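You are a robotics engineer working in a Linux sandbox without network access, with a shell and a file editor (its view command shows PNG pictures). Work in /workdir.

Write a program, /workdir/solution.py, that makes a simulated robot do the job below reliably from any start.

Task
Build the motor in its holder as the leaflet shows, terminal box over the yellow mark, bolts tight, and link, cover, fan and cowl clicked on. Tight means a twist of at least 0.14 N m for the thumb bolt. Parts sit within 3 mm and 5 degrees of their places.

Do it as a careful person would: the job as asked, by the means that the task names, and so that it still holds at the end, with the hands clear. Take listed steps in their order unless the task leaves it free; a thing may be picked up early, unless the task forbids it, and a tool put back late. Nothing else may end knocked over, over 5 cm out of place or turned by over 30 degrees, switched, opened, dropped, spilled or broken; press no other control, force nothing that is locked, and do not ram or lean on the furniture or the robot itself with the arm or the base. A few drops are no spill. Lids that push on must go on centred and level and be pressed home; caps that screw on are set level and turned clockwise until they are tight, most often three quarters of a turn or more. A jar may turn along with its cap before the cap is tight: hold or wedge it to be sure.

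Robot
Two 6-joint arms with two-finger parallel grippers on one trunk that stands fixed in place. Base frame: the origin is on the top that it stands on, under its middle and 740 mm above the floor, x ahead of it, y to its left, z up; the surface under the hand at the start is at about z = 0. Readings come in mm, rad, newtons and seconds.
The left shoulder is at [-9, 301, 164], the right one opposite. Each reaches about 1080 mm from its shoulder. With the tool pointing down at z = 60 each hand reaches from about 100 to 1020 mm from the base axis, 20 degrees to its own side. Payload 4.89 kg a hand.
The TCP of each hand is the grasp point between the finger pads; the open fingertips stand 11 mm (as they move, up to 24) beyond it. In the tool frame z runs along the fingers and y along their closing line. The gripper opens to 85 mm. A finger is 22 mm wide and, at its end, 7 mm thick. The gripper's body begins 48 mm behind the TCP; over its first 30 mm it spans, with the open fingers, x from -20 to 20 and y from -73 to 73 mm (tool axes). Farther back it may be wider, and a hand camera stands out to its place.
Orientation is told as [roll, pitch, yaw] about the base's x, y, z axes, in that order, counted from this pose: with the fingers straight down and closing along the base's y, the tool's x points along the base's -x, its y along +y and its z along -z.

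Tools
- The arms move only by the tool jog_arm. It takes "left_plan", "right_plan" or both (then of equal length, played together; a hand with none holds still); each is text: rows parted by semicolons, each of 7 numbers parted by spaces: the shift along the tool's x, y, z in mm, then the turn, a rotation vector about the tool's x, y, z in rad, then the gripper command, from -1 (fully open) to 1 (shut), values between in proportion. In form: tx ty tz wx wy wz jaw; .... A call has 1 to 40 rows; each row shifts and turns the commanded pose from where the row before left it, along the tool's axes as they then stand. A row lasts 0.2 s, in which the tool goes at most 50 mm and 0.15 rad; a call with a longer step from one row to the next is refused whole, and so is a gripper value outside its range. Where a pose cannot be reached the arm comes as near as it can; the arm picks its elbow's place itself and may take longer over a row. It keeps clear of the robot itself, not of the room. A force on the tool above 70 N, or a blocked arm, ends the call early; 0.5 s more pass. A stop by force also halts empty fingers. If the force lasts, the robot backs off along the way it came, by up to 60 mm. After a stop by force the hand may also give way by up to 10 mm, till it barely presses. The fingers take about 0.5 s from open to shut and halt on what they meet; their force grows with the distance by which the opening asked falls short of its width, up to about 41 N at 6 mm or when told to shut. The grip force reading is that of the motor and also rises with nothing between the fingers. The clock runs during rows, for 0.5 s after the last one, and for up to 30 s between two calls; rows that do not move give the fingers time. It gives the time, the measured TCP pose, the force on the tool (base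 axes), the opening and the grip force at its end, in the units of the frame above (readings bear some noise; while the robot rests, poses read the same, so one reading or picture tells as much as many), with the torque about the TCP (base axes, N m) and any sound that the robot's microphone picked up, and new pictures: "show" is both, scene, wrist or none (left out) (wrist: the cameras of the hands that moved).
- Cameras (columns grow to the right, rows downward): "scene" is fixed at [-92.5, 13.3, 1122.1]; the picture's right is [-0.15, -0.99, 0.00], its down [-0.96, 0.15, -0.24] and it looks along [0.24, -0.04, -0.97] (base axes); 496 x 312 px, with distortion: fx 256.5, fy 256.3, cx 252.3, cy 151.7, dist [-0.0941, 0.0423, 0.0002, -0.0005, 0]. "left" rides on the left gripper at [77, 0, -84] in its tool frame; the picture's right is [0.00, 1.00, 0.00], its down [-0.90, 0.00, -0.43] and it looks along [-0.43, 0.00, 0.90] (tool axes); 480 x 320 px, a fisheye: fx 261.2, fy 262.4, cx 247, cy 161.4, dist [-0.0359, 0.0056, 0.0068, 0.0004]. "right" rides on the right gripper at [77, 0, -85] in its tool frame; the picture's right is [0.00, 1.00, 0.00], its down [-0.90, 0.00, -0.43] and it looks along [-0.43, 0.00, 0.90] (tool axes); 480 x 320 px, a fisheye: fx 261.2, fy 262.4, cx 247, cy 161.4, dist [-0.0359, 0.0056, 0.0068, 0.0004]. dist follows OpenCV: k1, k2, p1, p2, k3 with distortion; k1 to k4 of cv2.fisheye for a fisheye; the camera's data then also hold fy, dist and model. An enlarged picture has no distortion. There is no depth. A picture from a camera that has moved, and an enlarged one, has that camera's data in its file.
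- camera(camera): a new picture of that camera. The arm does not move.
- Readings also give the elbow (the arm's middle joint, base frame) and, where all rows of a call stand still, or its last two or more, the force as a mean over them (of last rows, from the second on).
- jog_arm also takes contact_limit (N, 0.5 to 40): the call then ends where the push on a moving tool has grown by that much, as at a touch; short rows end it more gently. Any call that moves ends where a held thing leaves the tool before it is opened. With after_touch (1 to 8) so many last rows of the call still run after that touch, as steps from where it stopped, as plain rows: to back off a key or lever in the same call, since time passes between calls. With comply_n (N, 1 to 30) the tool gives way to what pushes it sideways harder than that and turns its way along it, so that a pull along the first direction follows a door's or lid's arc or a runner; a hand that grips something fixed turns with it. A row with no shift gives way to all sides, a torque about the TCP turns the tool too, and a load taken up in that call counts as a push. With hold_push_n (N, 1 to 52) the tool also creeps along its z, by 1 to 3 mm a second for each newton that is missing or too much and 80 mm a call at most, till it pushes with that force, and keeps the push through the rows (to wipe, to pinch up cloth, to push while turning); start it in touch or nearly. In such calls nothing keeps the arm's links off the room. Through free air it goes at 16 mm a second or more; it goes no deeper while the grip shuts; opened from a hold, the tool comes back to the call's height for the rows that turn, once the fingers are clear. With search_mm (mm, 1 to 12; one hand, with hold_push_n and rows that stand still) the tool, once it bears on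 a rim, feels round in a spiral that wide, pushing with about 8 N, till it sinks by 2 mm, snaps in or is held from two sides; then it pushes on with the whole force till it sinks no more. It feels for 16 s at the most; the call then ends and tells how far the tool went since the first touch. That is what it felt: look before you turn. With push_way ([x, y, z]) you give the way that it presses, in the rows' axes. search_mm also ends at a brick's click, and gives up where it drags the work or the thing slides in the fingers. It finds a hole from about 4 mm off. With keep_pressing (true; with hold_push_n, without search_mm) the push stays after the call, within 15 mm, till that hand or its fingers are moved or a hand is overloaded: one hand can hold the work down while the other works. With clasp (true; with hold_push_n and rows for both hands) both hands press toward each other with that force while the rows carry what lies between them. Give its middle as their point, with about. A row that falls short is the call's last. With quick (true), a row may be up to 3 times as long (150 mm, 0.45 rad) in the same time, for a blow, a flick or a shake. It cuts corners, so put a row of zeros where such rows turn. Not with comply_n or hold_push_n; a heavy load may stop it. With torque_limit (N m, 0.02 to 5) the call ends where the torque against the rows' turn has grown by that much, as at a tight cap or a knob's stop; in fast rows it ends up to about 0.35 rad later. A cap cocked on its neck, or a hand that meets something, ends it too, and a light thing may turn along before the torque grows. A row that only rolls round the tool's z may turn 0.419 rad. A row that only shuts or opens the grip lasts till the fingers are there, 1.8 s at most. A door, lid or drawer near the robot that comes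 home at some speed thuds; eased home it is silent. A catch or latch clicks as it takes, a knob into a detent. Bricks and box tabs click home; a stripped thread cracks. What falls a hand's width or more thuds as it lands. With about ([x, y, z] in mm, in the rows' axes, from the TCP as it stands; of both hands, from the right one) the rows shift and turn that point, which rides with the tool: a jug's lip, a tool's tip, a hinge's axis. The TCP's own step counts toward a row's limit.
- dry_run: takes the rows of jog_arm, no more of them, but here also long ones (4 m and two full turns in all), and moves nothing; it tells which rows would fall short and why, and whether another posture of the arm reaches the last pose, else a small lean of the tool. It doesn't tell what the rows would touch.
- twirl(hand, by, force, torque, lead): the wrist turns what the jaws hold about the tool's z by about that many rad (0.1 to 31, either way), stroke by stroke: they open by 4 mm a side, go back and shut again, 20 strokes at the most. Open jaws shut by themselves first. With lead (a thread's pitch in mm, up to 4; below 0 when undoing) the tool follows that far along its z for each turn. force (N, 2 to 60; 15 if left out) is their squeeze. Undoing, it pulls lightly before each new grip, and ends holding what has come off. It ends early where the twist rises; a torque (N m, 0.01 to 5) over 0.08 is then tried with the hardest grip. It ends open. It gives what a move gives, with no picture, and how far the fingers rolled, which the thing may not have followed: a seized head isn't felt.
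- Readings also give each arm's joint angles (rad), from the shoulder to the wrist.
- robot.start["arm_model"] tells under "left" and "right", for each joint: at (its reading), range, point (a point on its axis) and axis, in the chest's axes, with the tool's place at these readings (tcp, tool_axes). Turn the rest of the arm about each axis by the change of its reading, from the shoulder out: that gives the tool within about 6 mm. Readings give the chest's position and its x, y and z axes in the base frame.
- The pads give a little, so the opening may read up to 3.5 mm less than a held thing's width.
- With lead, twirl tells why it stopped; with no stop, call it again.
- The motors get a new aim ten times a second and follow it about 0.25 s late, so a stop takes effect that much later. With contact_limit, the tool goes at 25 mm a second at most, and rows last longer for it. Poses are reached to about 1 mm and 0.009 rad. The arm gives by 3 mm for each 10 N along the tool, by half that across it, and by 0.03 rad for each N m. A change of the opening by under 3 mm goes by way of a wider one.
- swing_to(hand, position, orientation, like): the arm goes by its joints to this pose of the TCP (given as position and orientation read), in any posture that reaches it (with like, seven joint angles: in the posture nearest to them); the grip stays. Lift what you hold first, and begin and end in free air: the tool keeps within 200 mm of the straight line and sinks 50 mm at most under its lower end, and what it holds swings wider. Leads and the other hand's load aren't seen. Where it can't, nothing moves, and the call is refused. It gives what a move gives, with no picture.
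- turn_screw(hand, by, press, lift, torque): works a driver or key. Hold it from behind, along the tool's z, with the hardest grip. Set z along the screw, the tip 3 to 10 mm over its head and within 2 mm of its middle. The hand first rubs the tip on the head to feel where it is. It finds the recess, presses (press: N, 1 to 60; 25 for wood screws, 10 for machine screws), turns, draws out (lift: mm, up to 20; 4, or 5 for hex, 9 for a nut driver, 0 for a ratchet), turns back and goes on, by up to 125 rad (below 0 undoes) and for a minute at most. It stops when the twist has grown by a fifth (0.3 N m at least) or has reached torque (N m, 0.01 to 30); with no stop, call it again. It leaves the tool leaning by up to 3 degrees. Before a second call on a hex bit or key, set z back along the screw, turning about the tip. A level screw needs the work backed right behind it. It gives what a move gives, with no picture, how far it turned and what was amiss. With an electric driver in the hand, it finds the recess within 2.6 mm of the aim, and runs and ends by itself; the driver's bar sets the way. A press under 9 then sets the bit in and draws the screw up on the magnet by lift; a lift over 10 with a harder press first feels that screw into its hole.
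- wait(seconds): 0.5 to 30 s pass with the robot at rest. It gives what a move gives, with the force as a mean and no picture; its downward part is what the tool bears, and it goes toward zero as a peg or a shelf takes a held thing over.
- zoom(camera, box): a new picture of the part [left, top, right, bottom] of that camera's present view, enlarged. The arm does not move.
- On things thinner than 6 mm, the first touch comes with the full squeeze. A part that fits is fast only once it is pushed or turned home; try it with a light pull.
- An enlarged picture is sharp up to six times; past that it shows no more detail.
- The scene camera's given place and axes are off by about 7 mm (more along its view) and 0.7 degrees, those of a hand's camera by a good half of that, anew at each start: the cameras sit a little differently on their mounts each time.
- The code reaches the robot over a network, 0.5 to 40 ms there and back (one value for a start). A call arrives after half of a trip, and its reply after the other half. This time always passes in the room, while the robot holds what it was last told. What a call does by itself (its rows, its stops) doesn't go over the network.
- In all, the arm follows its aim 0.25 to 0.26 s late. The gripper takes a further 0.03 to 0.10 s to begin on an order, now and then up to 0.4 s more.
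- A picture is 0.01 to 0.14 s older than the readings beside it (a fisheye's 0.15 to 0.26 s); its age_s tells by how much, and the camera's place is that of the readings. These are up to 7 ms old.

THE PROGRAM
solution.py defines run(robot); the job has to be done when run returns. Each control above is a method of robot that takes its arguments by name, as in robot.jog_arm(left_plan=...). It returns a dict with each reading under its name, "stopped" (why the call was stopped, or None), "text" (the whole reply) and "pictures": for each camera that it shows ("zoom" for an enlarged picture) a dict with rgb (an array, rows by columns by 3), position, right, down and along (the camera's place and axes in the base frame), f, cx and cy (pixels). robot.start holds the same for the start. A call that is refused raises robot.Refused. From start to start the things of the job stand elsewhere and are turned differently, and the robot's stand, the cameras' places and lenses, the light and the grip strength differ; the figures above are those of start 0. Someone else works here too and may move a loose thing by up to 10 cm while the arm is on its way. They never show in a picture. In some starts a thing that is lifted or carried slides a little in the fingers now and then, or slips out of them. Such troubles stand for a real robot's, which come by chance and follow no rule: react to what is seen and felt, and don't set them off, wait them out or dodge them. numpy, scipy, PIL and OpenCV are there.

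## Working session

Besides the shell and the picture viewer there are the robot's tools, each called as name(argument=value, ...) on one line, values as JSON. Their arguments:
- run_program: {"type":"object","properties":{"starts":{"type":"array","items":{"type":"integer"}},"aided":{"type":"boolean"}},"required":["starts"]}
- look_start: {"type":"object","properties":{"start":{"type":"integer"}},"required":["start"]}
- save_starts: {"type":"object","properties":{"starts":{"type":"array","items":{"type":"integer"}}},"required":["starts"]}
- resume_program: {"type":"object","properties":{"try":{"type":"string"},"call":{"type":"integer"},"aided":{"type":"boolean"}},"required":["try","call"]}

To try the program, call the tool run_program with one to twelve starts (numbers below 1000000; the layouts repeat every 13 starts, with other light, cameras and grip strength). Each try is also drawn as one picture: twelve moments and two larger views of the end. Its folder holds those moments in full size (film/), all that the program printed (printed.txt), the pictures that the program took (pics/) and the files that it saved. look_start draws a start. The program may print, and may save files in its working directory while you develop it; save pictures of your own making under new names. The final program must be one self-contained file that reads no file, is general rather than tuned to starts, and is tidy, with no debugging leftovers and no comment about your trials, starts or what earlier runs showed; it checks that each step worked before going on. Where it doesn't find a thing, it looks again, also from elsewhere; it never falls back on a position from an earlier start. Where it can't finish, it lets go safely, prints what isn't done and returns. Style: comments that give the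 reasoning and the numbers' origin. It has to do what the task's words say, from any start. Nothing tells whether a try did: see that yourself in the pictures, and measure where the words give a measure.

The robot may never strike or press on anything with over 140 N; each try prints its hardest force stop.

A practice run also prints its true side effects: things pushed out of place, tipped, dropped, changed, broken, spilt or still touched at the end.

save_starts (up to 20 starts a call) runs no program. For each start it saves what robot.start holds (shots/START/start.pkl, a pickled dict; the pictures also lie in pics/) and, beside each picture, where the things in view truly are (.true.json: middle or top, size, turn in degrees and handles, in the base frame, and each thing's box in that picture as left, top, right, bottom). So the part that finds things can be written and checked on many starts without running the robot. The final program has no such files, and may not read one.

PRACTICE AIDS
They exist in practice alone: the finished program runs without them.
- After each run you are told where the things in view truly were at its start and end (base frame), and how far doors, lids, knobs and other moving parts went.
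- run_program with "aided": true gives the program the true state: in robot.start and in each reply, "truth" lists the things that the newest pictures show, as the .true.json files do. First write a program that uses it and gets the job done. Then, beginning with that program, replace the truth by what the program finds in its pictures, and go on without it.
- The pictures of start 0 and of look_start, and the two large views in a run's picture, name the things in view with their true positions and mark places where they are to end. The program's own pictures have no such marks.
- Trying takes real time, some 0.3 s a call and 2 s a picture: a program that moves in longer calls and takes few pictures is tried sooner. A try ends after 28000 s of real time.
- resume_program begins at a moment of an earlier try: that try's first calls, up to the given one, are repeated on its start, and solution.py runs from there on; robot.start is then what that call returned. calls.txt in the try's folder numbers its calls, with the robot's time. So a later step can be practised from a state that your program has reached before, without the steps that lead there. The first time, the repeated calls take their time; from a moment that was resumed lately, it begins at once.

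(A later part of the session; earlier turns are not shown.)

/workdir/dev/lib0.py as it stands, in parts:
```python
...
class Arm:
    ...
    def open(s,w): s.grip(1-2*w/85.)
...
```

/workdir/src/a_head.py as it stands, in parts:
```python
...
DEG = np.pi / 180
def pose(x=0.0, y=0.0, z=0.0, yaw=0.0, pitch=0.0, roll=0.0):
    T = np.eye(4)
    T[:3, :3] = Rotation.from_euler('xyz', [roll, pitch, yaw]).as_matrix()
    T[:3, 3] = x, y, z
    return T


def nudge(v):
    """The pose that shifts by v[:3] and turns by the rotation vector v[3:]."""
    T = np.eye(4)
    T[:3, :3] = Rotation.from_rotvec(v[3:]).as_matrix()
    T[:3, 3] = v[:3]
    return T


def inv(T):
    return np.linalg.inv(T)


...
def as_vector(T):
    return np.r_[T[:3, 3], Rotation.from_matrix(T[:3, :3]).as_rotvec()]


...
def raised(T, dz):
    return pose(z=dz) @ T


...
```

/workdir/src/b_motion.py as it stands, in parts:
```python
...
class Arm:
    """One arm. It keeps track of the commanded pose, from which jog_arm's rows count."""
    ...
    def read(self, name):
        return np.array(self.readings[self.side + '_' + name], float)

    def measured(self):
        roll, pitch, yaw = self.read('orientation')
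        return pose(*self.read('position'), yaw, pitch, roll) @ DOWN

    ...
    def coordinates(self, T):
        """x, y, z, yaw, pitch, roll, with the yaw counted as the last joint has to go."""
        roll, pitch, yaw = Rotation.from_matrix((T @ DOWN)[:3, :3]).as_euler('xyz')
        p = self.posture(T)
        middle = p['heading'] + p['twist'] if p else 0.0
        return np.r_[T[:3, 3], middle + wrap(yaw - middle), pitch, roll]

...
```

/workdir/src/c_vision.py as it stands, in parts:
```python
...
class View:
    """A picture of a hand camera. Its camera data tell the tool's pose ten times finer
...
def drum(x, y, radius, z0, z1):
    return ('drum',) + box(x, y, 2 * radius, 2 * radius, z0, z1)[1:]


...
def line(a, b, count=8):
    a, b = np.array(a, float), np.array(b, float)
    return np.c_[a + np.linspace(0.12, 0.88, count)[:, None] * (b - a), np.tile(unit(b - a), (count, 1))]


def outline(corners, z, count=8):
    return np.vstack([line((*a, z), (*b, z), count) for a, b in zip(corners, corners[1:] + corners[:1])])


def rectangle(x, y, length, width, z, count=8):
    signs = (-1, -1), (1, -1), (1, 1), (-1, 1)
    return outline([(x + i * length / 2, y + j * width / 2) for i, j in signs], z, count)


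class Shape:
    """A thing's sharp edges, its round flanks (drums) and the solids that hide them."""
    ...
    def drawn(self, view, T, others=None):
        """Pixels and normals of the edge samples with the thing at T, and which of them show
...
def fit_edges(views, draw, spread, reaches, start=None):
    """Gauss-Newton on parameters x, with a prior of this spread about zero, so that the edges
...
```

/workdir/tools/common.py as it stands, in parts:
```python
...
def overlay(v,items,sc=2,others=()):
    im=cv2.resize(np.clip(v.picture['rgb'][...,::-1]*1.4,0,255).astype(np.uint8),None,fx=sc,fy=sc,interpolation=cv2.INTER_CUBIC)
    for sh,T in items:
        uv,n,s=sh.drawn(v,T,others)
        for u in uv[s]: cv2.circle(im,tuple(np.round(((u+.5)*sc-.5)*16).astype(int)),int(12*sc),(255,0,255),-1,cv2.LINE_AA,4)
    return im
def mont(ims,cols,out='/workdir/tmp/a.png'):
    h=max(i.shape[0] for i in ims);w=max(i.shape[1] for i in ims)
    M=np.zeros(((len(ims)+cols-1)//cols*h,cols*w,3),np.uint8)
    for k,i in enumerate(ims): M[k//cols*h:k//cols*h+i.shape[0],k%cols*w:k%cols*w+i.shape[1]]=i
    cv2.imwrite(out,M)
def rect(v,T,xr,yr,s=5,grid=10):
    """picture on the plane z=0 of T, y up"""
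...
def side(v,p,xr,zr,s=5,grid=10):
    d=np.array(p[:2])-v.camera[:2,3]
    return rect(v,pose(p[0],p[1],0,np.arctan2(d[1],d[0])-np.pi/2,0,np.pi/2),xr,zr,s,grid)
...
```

View /workdir/tmp/a.png

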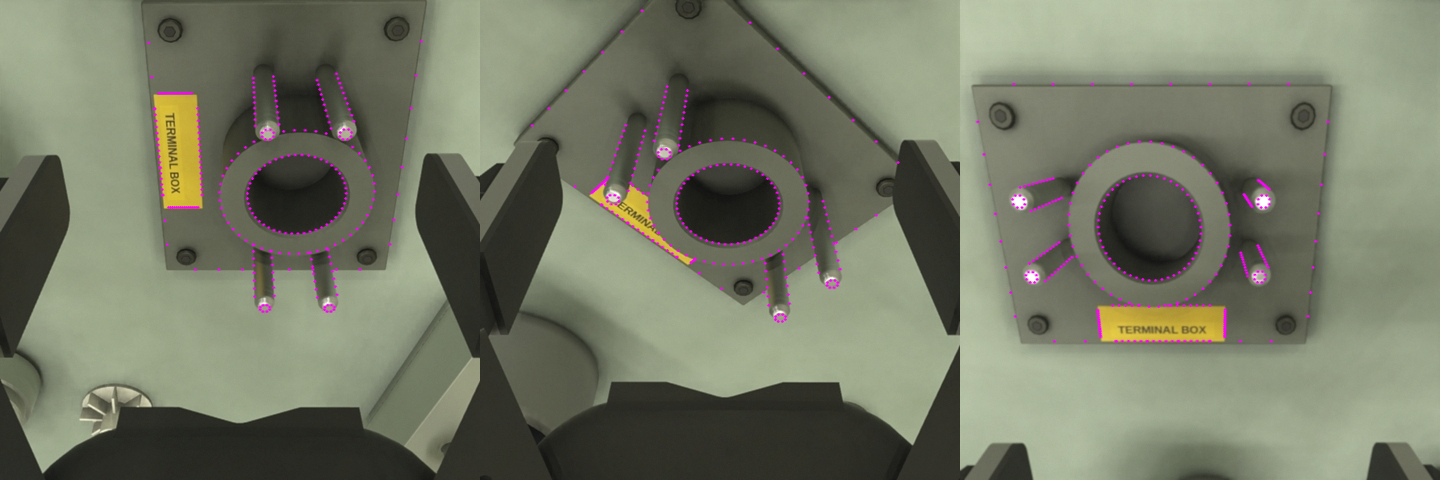

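```bash
cd /workdir; cat > tmp/t2.py <<'E'
exec(open('/workdir/tools/common.py').read())
L=load(9)
for n,r in L.items():
    if r['name']=='zoom':
        v=vw(r);A=Arm(None,v.side,L[n-1]);M=A.measured()
        print(n,v.side[0],A.coordinates(M)[:4].round(1),(v.tool-M)[:3,3].round(2),(as_vector(v.tool@inv(M))[3:]*1000).round(1))
E
python3 tmp/t2.py
cat >> tools/common.py <<'E'
_load=load
def load(run):
    L=_load(run);last={}
    for n,r in L.items():
        if 'left_position' in r:last=r
        r['last']=last
    return L
_vw=vw
def vw(r,mounts=None):
    v=_vw(r,mounts)
    if r['last']: v.tool[:3,3]=r['last'][v.side+'_position']
    return v
E
python3 tmp/t.py
```

```text
8 l [178.1 -29.2 109.5  -1.6] [ 0.88 -0.53 -0.08] [-1.6 -0.7  0.2]
10 l [176.8  73.1 108.7  -1.6] [ 0.9  -0.96  0.26] [-0.8 -1.6  0.3]
12 l [146.9   3.  110.4  -3.1] [ 0.47 -0.3  -0.15] [-0.1 -2.  -0.1]
14 l [233.4  55.8  91.   -2.4] [ 0.71 -0.73  0.16] [-1.5 -2.3  2.1]
16 l [173.    1.1 109.2  -0. ] [ 0.92 -0.27  0.04] [ 0.5 -0.9  0.3]
18 l [178.9  31.8 109.5   1.6] [ 0.49 -0.1  -0.  ] [-0.  -1.8  1.3]
20 l [164.5 -12.1 200.8   0.8] [ 0.4  -0.13  0.08] [-0.7 -1.2  0.9]
22 l [178.5  27.9 220.   -1.6] [ 0.66 -0.48 -0.06] [-0.4 -2.1  2.1]
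24 l [ 288.1 -200.7  150.9   -1.6] [ 0.71 -0.49  0.09] [-1.1 -1.1  0.3]
26 l [287.6 -64.2 150.   -1.6] [ 1.06 -0.52  0.11] [ 0.6 -1.2  0.8]
28 l [ 270.6 -253.2  149.8   -1.6] [ 0.83 -0.36  0.35] [-0.7 -1.3  0.3]
30 l [ 201.8 -138.1  150.4   -0.8] [ 0.81 -0.32  0.11] [-0.7 -1.8  0.6]
32 l [  84.2 -108.1   69.3   -2.6] [ 0.73 -0.64  0.03] [ 0.4 -0.8  1. ]
34 l [  44.2 -173.6   49.9   -3.1] [ 0.48 -0.11  0.02] [-1.2 -1.   0.4]
36 l [ 134.9 -135.9   50.6   -2.4] [ 0.81 -0.6   0.04] [-1.2 -2.4  0.6]
38 l [ 182.3 -269.9   61.6   -1.6] [ 0.73 -0.38 -0.02] [ 0.2 -0.9  1.6]
45 r [177.5  26.5 133.4   1.6] [0.2  1.11 0.7 ] [-0.7 -1.9  1. ]
47 r [153.5   0.1 131.    3.1] [0.06 1.13 0.62] [-0.9 -2.4  0.5]
49 r [118.6   2.9 131.2  -0. ] [0.66 0.84 1.03] [-0.5 -1.1  0.8]
51 r [178.4  -2.  130.9  -1.6] [0.34 1.04 0.58] [-0.1 -0.6  1.8]
53 r [105.3 206.6  50.6   3.1] [0.1  0.91 0.71] [ 0.1 -1.1  0.9]
55 r [ 97.  206.1  51.   -0. ] [0.48 1.06 1.16] [-1.1 -1.3  1.3]
57 r [ 21.1 212.   61.4   3.1] [-0.18  1.03  0.56] [-0.2 -0.9  0.1]
59 r [123.8 161.6  61.6   2.4] [0.11 1.1  0.78] [ 1.1 -1.2 -0.3]
62 r [272.1 328.4  49.7   3.1] [0.28 1.08 0.64] [ 0.3 -2.1  0.8]
64 r [322.8 403.9  50.9   1.6] [0.33 0.95 1.06] [-0.5 -1.7  1.4]
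66 r [321.6 294.7  50.1   1.6] [0.23 1.56 0.77] [-0.4 -0.8 -0.4]
68 r [288.3 245.1  80.4   1.6] [0.2  1.77 0.67] [-0.4 -0.6 -0.3]
70 r [204.3 194.7  79.3  -0. ] [0.22 0.92 0.9 ] [ 0.9 -1.8  1.9]
72 r [302.4 187.5  80.3  -0. ] [0.63 1.01 0.9 ] [ 1.1 -1.9  1.6]
74 r [220.4 107.8  81.9   1.2] [0.17 1.22 1.04] [ 0.7 -2.3  1. ]
76 r [ 84.8 162.6  72.5   3.5] [0.09 0.99 0.73] [-1.1 -0.8  0.5]
0.7383115857229346 
 [ 1.11   1.42  -2.669 -0.006 -0.013  0.003  0.426  0.92  -0.     0.008 -0.    -0.     0.   ] 
 [-0.724  1.304  7.886 -0.002  0.001  0.003  0.436  0.925  0.     0.004  0.     0.     0.   ] {'lw': 60.44, 'lh': 18.32, 'ly': -49.3, 'R': 30.3, 'zr': 33.04, 'ri': 19.35, 'pw': 139.78, 'ph': 108.82, 'py': -4.15, 'zp': 3.85, 'px': 40.18, 'pyy': 12.66, 'pz': 51.91, 'pr': 3.98}
[[-0.114 -0.049 -0.015 -0.026  0.079 -0.156  0.219  0.144  0.127 -0.024 -0.459  0.001]
 [ 0.046 -0.022  0.028 -0.04   0.166 -0.366 -0.024 -0.041  0.18  -0.05  -0.007  0.025]
 [-0.     0.001 -0.    -0.002 -0.    -0.001  0.001  0.     0.     0.     0.    -0.001]
 [ 0.793  0.761  0.768  0.696  0.725  0.813  0.768  0.763  0.814  0.763  0.698  0.762]]
0.73858053681494 
 [ 1.005  1.275 -2.738 -0.006 -0.013  0.003  0.418  0.923 -0.     0.008 -0.    -0.335  0.224] 
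 [-0.787  1.28   7.864 -0.003  0.001  0.003  0.421  0.925  0.     0.004  0.     0.     0.   ] {'lw': 60.44, 'lh': 18.31, 'ly': -49.29, 'R': 30.3, 'zr': 33.07, 'ri': 19.35, 'pw': 139.78, 'ph': 108.81, 'py': -4.15, 'zp': 3.84, 'px': 40.18, 'pyy': 12.66, 'pz': 51.99, 'pr': 3.98}
[[-0.111 -0.043 -0.01  -0.022  0.084 -0.172  0.22   0.131  0.129 -0.021 -0.438 -0.001]
 [ 0.045 -0.018  0.034 -0.036  0.168 -0.387 -0.034 -0.04   0.188 -0.052 -0.005  0.029]
 [-0.001  0.001 -0.    -0.002 -0.    -0.001  0.001 -0.     0.     0.     0.    -0.001]
 [ 0.79   0.761  0.765  0.685  0.728  0.815  0.769  0.759  0.814  0.764  0.697  0.765]]
0.7421911509988117 
 [ 0.837  1.239 -2.006 -0.006 -0.013  0.003  0.427  0.93  -0.     0.008 -0.004 -0.392  0.185] 
 [-0.673  1.266  7.646 -0.003  0.001  0.003  0.433  0.943  0.     0.004  0.001  0.     0.   ] {'lw': 60.48, 'lh': 18.33, 'ly': -49.32, 'R': 30.29, 'zr': 33.05, 'ri': 19.35, 'pw': 139.83, 'ph': 108.81, 'py': -4.13, 'zp': 3.94, 'px': 40.19, 'pyy': 12.66, 'pz': 51.95, 'pr': 3.98}
[[-0.118 -0.042 -0.02  -0.036  0.058 -0.177  0.197  0.13   0.123 -0.02  -0.429 -0.004]
 [ 0.042 -0.021  0.029 -0.043  0.158 -0.415 -0.044 -0.015  0.182 -0.056 -0.007  0.028]
 [-0.001  0.001  0.    -0.002 -0.    -0.001  0.001  0.     0.001  0.     0.    -0.001]
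 [ 0.8    0.753  0.781  0.697  0.731  0.812  0.762  0.771  0.815  0.764  0.702  0.754]]
```

```bash
cd /workdir; cat > tmp/t2.py <<'E'
exec(open('/workdir/tools/common.py').read())
L=load(9);M=pickle.load(open('tmp/m1.pkl','rb'))
V=lambda n:vw(L[n],M)
def old(n):
    p=json.load(open('runs/006_start1/pics/%03d_zoom.json'%n));p['rgb']=cv2.imread('runs/006_start1/pics/%03d_zoom.png'%n)[...,::-1]
    return View(p,M['left'])
St=pose(291,198,0,-80*DEG)@pose(0,12.5)
ims=[rect(old(23),pose(9,135,18,-91*DEG),(-32,52),(-32,32),6,5),side(old(26),[9,135],(-42,42),(-30,40),6,5),
rect(V(68),raised(St,40),(-32,52),(-32,32),6,5),rect(V(72),raised(St,26),(-20,20),(-58,-25),12,5),
side(V(26),[288,-152],(-20,20),(30,120),5,5),side(V(30),[271,-206],(-20,20),(25,95),6,5),side(V(32),[29,-140],(-42,42),(-30,55),5,5),side(V(36),[99,-171],(-25,25),(-22,30),8,5)]
mont(ims,4)
mont([overlay(V(n),[],1) for n in (55,62,64,74)],4,'tmp/b.png')
E
python3 tmp/t2.py
```

```text
(no output)
```

View /workdir/tmp/a.png

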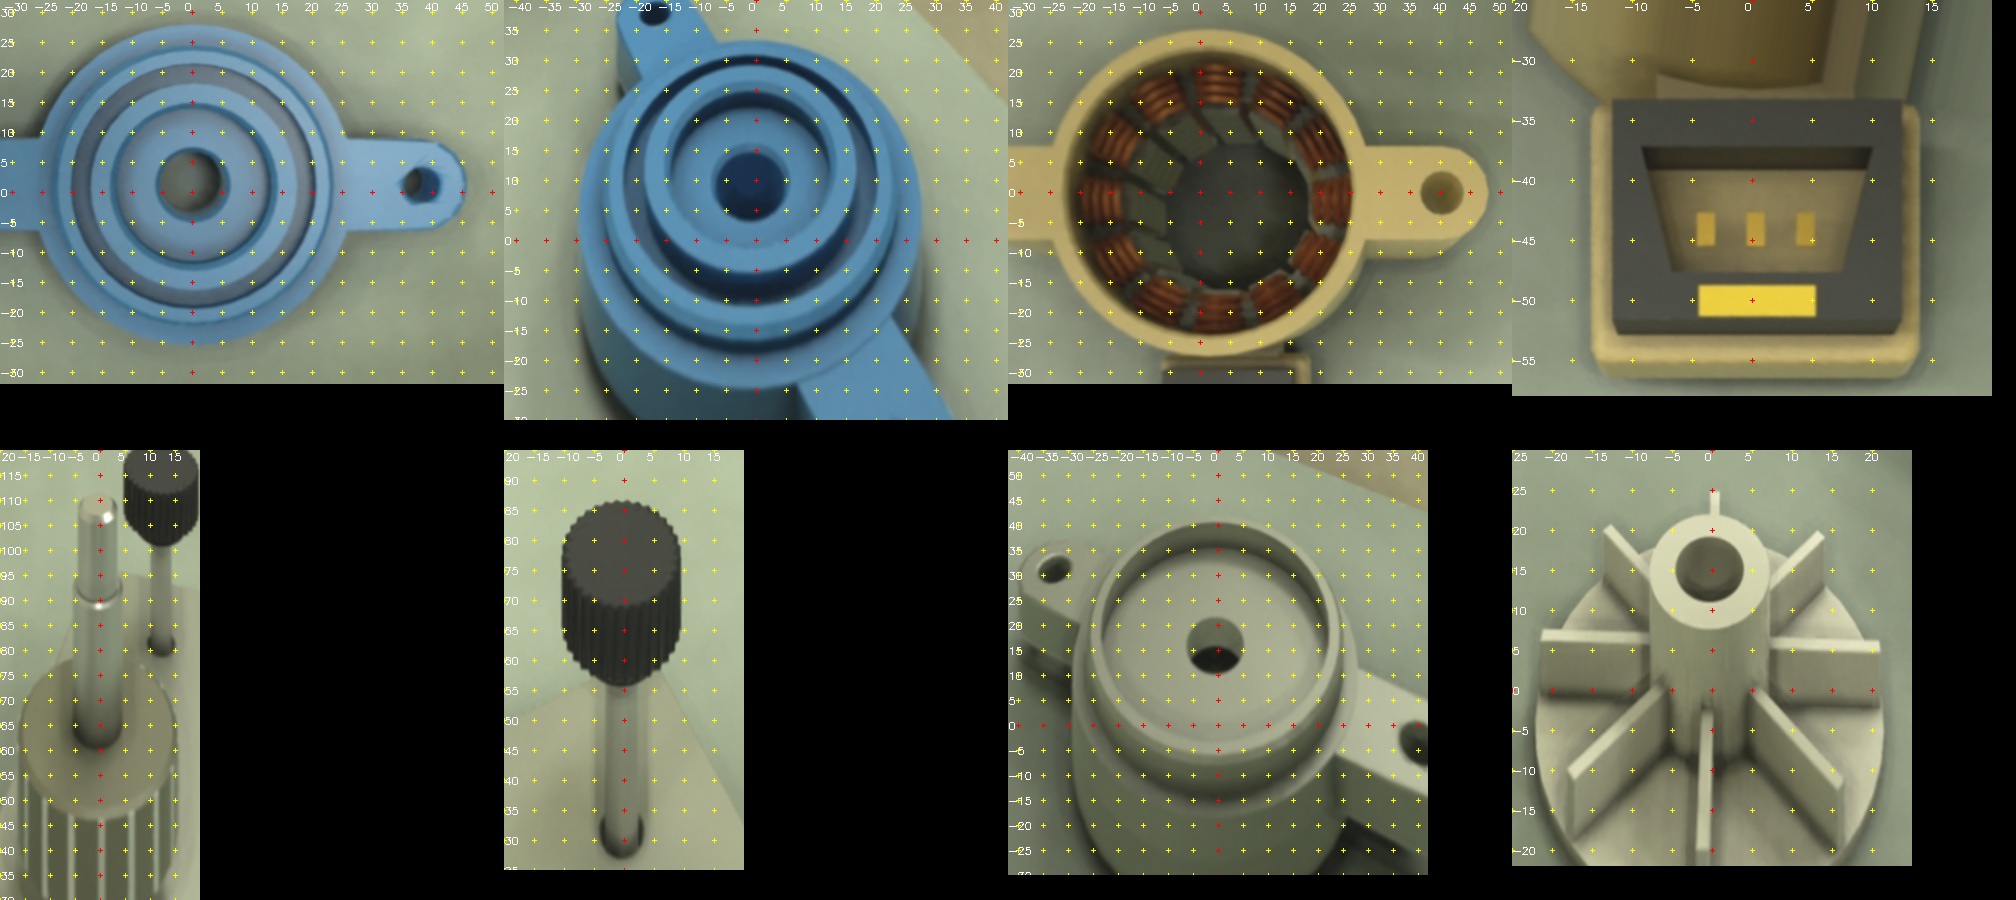

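View /workdir/tmp/b.png

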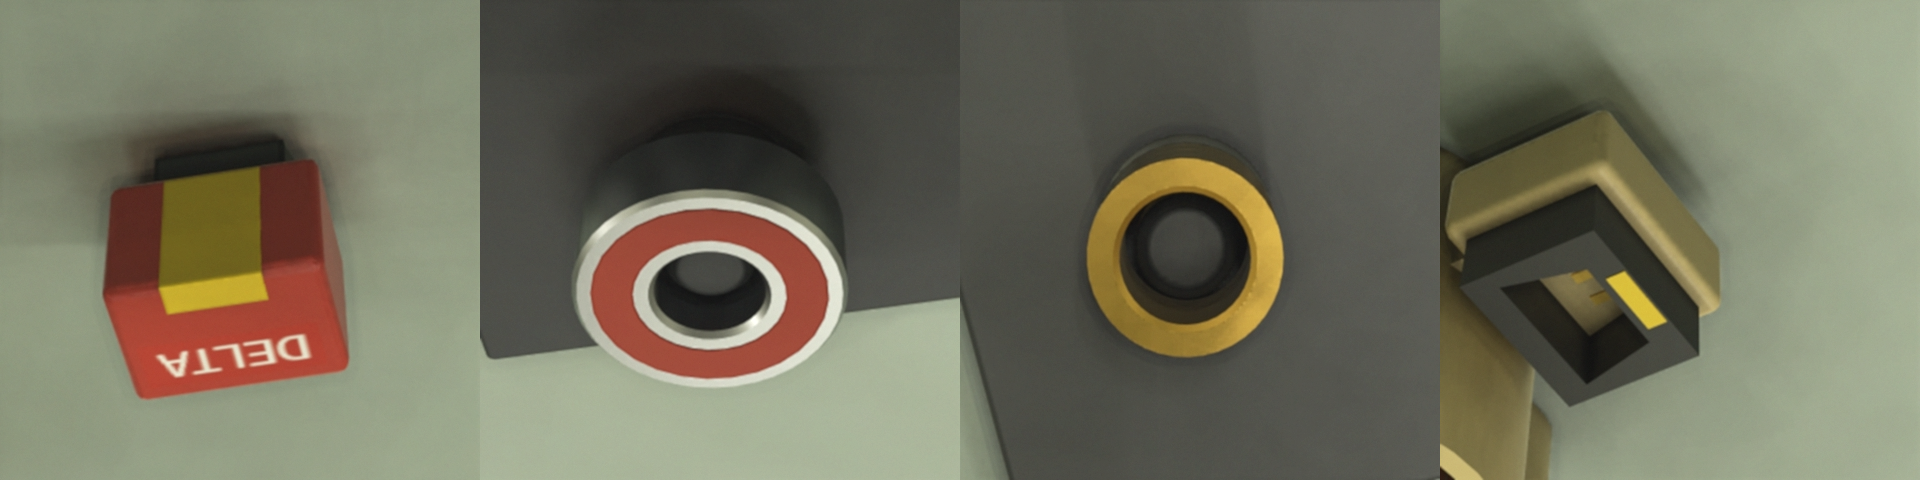

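```bash
cd /workdir; cat > tools/geo.py <<'E'
exec(open('/workdir/tools/common.py').read())
from types import SimpleNamespace as NS
def ears(z,hole,w=8,hx=40):
    e=[]
    for s in(-1,1):
        e+=[arc(w,z,s*hx,0,-90*s,-90*s+180,10),arc(hole,z,s*hx,0,count=12),line((s*28,w,z),(s*hx,w,z),5),line((s*28,-w,z),(s*hx,-w,z),5)]
    return e
def rim(r,z): return [arc(r,z,0,0,20,160,20),arc(r,z,0,0,200,340,20)]
PAR={}
def P(name,**g):
    def d(f): PAR[name]=(g,f);return f
    return d
@P('holder',lw=60,lh=18,ly=-49,zl=7,R=30,zr=36,ri=19.3,pw=140,ph=108.6,py=-4,px=40,pyy=12.6,pr=4)
def _(g):
    pins=[drum(i*g.px,j*g.pyy,g.pr,7,52) for i in(-1,1) for j in(-1,1)]
    return Shape([rectangle(0,g.ly,g.lw,g.lh,g.zl,16),arc(g.R,g.zr),arc(g.ri,g.zr-1),rectangle(0,g.py,g.pw,g.ph,g.zl-.3)],[drum(0,0,g.R,0,g.zr)]+pins,pins)
@P('drive',R=28,z=14,so=23.6,si=21.3,sz=17,bo=17.5,bi=13.7,h=6,hz=14,eh=3.3)
def _(g): return Shape(rim(g.R,g.z)+ears(g.z,g.eh)+[arc(g.so,g.sz),arc(g.si,g.sz),arc(g.bo,18),arc(g.bi,18),arc(g.h,g.hz,count=24)],[])
@P('stator',R=28,ri=24.5,eh=3.6,hx=40,sy=-43,sw=25,sh=19,sz=25,yy=-50,yw=10,yh=2.6,t0=-37.5,t1=-48,ta=9.8,tb=7.3)
def _(g): return Shape(rim(g.R,40)+ears(40,g.eh,8,g.hx)+[arc(g.ri,40),rectangle(0,g.sy,g.sw,g.sh,g.sz),rectangle(0,g.yy,g.yw,g.yh,g.sz),outline([(-g.ta,g.t0),(g.ta,g.t0),(g.tb,g.t1),(-g.tb,g.t1)],g.sz)],[drum(0,0,28,0,40)])
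@P('rotor',a=4,b=5,zs=91,R=16,zc=62,t=3.2)
def _(g):
    s=[drum(0,0,g.a,g.zs,107),drum(0,0,g.b,g.zc,g.zs),drum(0,0,g.R,40,g.zc)]
    return Shape([arc(g.t,108,count=16),arc(g.b,g.zs,count=20),arc(g.R,g.zc)],s,s)
@P('bolt',R=9.8,z=63,r=3)
def _(g):
    s=[drum(0,0,g.R,g.z,77),drum(0,0,g.r,32,g.z)]
    return Shape([arc(g.R,77),arc(g.R,g.z)],s,s)
@P('rear',z=19,ro=25,ri=23,h=5.7,hz=19,ez=13,eh=3.6)
def _(g): return Shape([arc(28,g.z),arc(g.ro,25),arc(g.ri,25),arc(g.h,g.hz,count=24)]+ears(g.ez,g.eh),[drum(0,0,28,0,g.z-1)],[drum(0,0,28,4,18)])
@P('fan',r=7.5,h=4.3,R=21.5,z=2)
def _(g): return Shape([arc(g.r,18),arc(g.h,18),arc(g.R,g.z)],[drum(0,0,g.r,0,18)],[drum(0,0,g.r,10,18)])
@P('cowl',R=28,a=9,b=21.5)
def _(g): return Shape([arc(g.R,25),arc(g.a,25),arc(g.b,25)],[],[drum(0,0,g.R,0,25)])
@P('link',w=22,h=16,z=19.5,yy=-6.2,yh=4,yw=10,zb=6)
def _(g): return Shape([rectangle(0,0,g.w,g.h,g.z),rectangle(0,g.yy,g.yw,g.yh,20.1),rectangle(0,0,g.w,g.h,g.zb)],[box(0,0,g.w,g.h,g.zb,g.z)])
@P('cover',w=30,h=24,z=24.5)
def _(g): return Shape([rectangle(0,0,g.w,g.h,g.z),rectangle(0,0,g.w,g.h,0)]+[line((i*g.w/2,j*g.h/2,0),(i*g.w/2,j*g.h/2,23)) for i in(-1,1) for j in(-1,1)],[box(0,0,g.w,g.h,0,g.z)])
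@P('bearing',R=12.8,a=11.2,b=7.3,h=5.4)
def _(g): return Shape([arc(g.R,7.7),arc(g.a,8),arc(g.b,8),arc(g.h,7.7)],[],[drum(0,0,13,0,8)])
@P('sleeve',R=8,h=5.6)
def _(g): return Shape([arc(g.R,10),arc(g.h,10)],[],[drum(0,0,8,0,10)])
def mk(name,d=None):
    g,f=PAR[name];return f(NS(**{k:v+(d[i] if d is not None else 0) for i,(k,v) in enumerate(g.items())}))
if __name__=='__main__':
  L=load(9);M=pickle.load(open('tmp/m1.pkl','rb'))
  for s in M: M[s]=pose(z=-3)@M[s]
  V=lambda n:vw(L[n],M)
  def old(n):
    p=json.load(open('runs/006_start1/pics/%03d_zoom.json'%n));p['rgb']=cv2.imread('runs/006_start1/pics/%03d_zoom.png'%n)[...,::-1]
    v=View(p,M['left']);v.side='left';v.tool[:3,3]-=[.73,-.45,.05];return v
  S=dict(holder=(pose(198.3,20.1,0,-1.568),[V(n) for n in (8,10,12,14,16,18,20,22,45,47,49,51)]),
   drive=(pose(9,135,0,-91*DEG),[old(23),old(26),V(76)]),stator=(pose(291,198,0,-80*DEG)@pose(0,12.5),[old(30),old(33),old(38),old(40),V(68),V(70),V(72),V(74)]),
   rotor=(pose(288,-152,4),[V(24),V(26)]),bolt=(pose(271,-206,4),[V(28),V(30),V(26)]),rear=(pose(29,-140,0,-86*DEG),[V(32)]),fan=(pose(99,-171),[V(34),V(36)]),cowl=(pose(183,-325),[V(38),V(26)]),
   link=(pose(159,206,0,-79*DEG),[V(53),V(55),old(45)]),cover=(pose(74,211,0,-99*DEG),[V(57),V(59),old(52)]),bearing=(pose(221,331,13),[V(62)]),sleeve=(pose(323,350,13),[V(64),V(66)]))
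  X={k:np.zeros(3+len(PAR[k][0])) for k in S}
  def place(k,x): return pose(x[0],x[1])@S[k][0]@pose(yaw=x[2])
  for it in range(3):
    for k in S:
        dr=lambda x,v,full:mk(k,x[3:]).drawn(v,place(k,x),() if full else None)
        n=len(PAR[k][0])
        if it==0: X[k],q=fit_edges(S[k][1],dr,[2,2,.02]+[1e-4]*n,[20,14,10,7],X[k])
        X[k],q=fit_edges(S[k][1],dr,[2,2,.02]+[1]*n,[12,9,7,5,4,3,3] if it==0 else [5,4,3],X[k])
        if it==2: print(k,'%.2f'%q,X[k][:3],{a:round(float(b+X[k][3+i]),2) for i,(a,b) in enumerate(PAR[k][0].items())})
    allv=[]
    for k in S:
        for v in S[k][1]: v.k=k;v.sh=mk(k,X[k][3:]);allv.append(v)
    ks=list(S)
    def dr(x,v,full):
        y=x[:6] if v.side=='left' else x[6:12]
        v.mount=pose(*y[:3])@M[v.side]@nudge(np.r_[0,0,0,y[3:]]);i=ks.index(v.k)
        sc=np.diag([1+x[15+3*i]]*2+[1,1])
        return v.sh.drawn(v,pose(x[13+3*i],x[14+3*i],x[12]*(v.k=='holder'))@place(v.k,X[v.k])@sc,() if full else None)
    x,q=fit_edges(allv,dr,[3,3,3,.01,.01,.01]*2+[2]+[1,1,.01]*len(ks),[5,3]);print(x[:13],q)
    for v in allv: dr(x,v,False)
    M={v.side:v.mount for v in allv}
  pickle.dump(M,open('tmp/m2.pkl','wb'));print([as_vector(inv(MOUNT)@m) for m in M.values()])
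  mont([overlay(S[k][1][i],[(mk(k,X[k][3:]),place(k,X[k]))],.8) for k,i in (('drive',1),('stator',7),('rotor',1),('rear',0),('link',1),('cover',1),('bearing',0),('cowl',0),('fan',1),('bolt',1))],5)
E
time python3 tools/geo.py
```

```text
[ 0.193 -0.192  0.147 -0.001  0.001  0.001 -0.281  0.548 -0.014  0.001 -0.002 -0.     0.095] 0.7056278802802396
[-0.026 -0.019  0.033 -0.     0.     0.    -0.008  0.028  0.11  -0.    -0.     0.     0.04 ] 0.7105279212533941
holder 0.76 [-0.058 -0.012 -0.001] {'lw': 60.34, 'lh': 18.26, 'ly': -49.13, 'zl': 7.49, 'R': 30.09, 'zr': 37.43, 'ri': 19.3, 'pw': 139.76, 'ph': 108.61, 'py': -4.14, 'px': 40.17, 'pyy': 12.63, 'pr': 3.98}
drive 0.68 [-0.006  0.082 -0.003] {'R': 28.1, 'z': 13.2, 'so': 23.29, 'si': 21.01, 'sz': 16.33, 'bo': 17.5, 'bi': 14.24, 'h': 5.73, 'hz': 12.52, 'eh': 3.04}
stator 0.70 [ 0.321 -0.044  0.001] {'R': 27.99, 'ri': 24.47, 'eh': 3.63, 'hx': 40.01, 'sy': -41.8, 'sw': 25.01, 'sh': 20.79, 'sz': 24.96, 'yy': -48.76, 'yw': 10.11, 'yh': 2.76, 't0': -35.54, 't1': -47.37, 'ta': 10.01, 'tb': 7.05}
rotor 0.72 [ 0.493 -0.003  0.   ] {'a': 3.93, 'b': 4.96, 'zs': 92.85, 'R': 15.84, 'zc': 63.31, 't': 4.08}
bolt 0.56 [0.505 0.183 0.   ] {'R': 9.87, 'z': 65.19, 'r': 2.74}
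rear 0.48 [ 1.053  0.009 -0.009] {'z': 20.23, 'ro': 23.52, 'ri': 23.49, 'h': 5.63, 'hz': 20.12, 'ez': 13.99, 'eh': 3.2}
fan 0.90 [ 0.06  -0.304  0.   ] {'r': 7.51, 'h': 4.25, 'R': 21.49, 'z': 2.01}
cowl 0.76 [1.303 0.03  0.   ] {'R': 27.93, 'a': 8.98, 'b': 21.66}
link 0.66 [-0.318  0.069  0.005] {'w': 21.75, 'h': 15.97, 'z': 19.6, 'yy': -5.99, 'yh': 3.76, 'yw': 10.12, 'zb': 6.96}
cover 0.62 [ 0.055  0.277 -0.008] {'w': 29.88, 'h': 24.03, 'z': 24.52}
bearing 0.64 [-0.034 -0.462  0.   ] {'R': 13.01, 'a': 11.11, 'b': 7.19, 'h': 5.16}
sleeve 0.64 [-0.219 -0.403  0.   ] {'R': 7.97, 'h': 5.28}
[-0.005 -0.014  0.026 -0.     0.     0.    -0.026  0.007  0.025  0.    -0.    -0.     0.017] 0.7105760046354879
[array([ 1.05 ,  1.326, -5.496, -0.007, -0.012,  0.005]), array([ 1.863, -1.148,  4.974, -0.002, -0.001,  0.003])]
real	0m9.228s
user	0m9.887s
sys	0m0.164s
```

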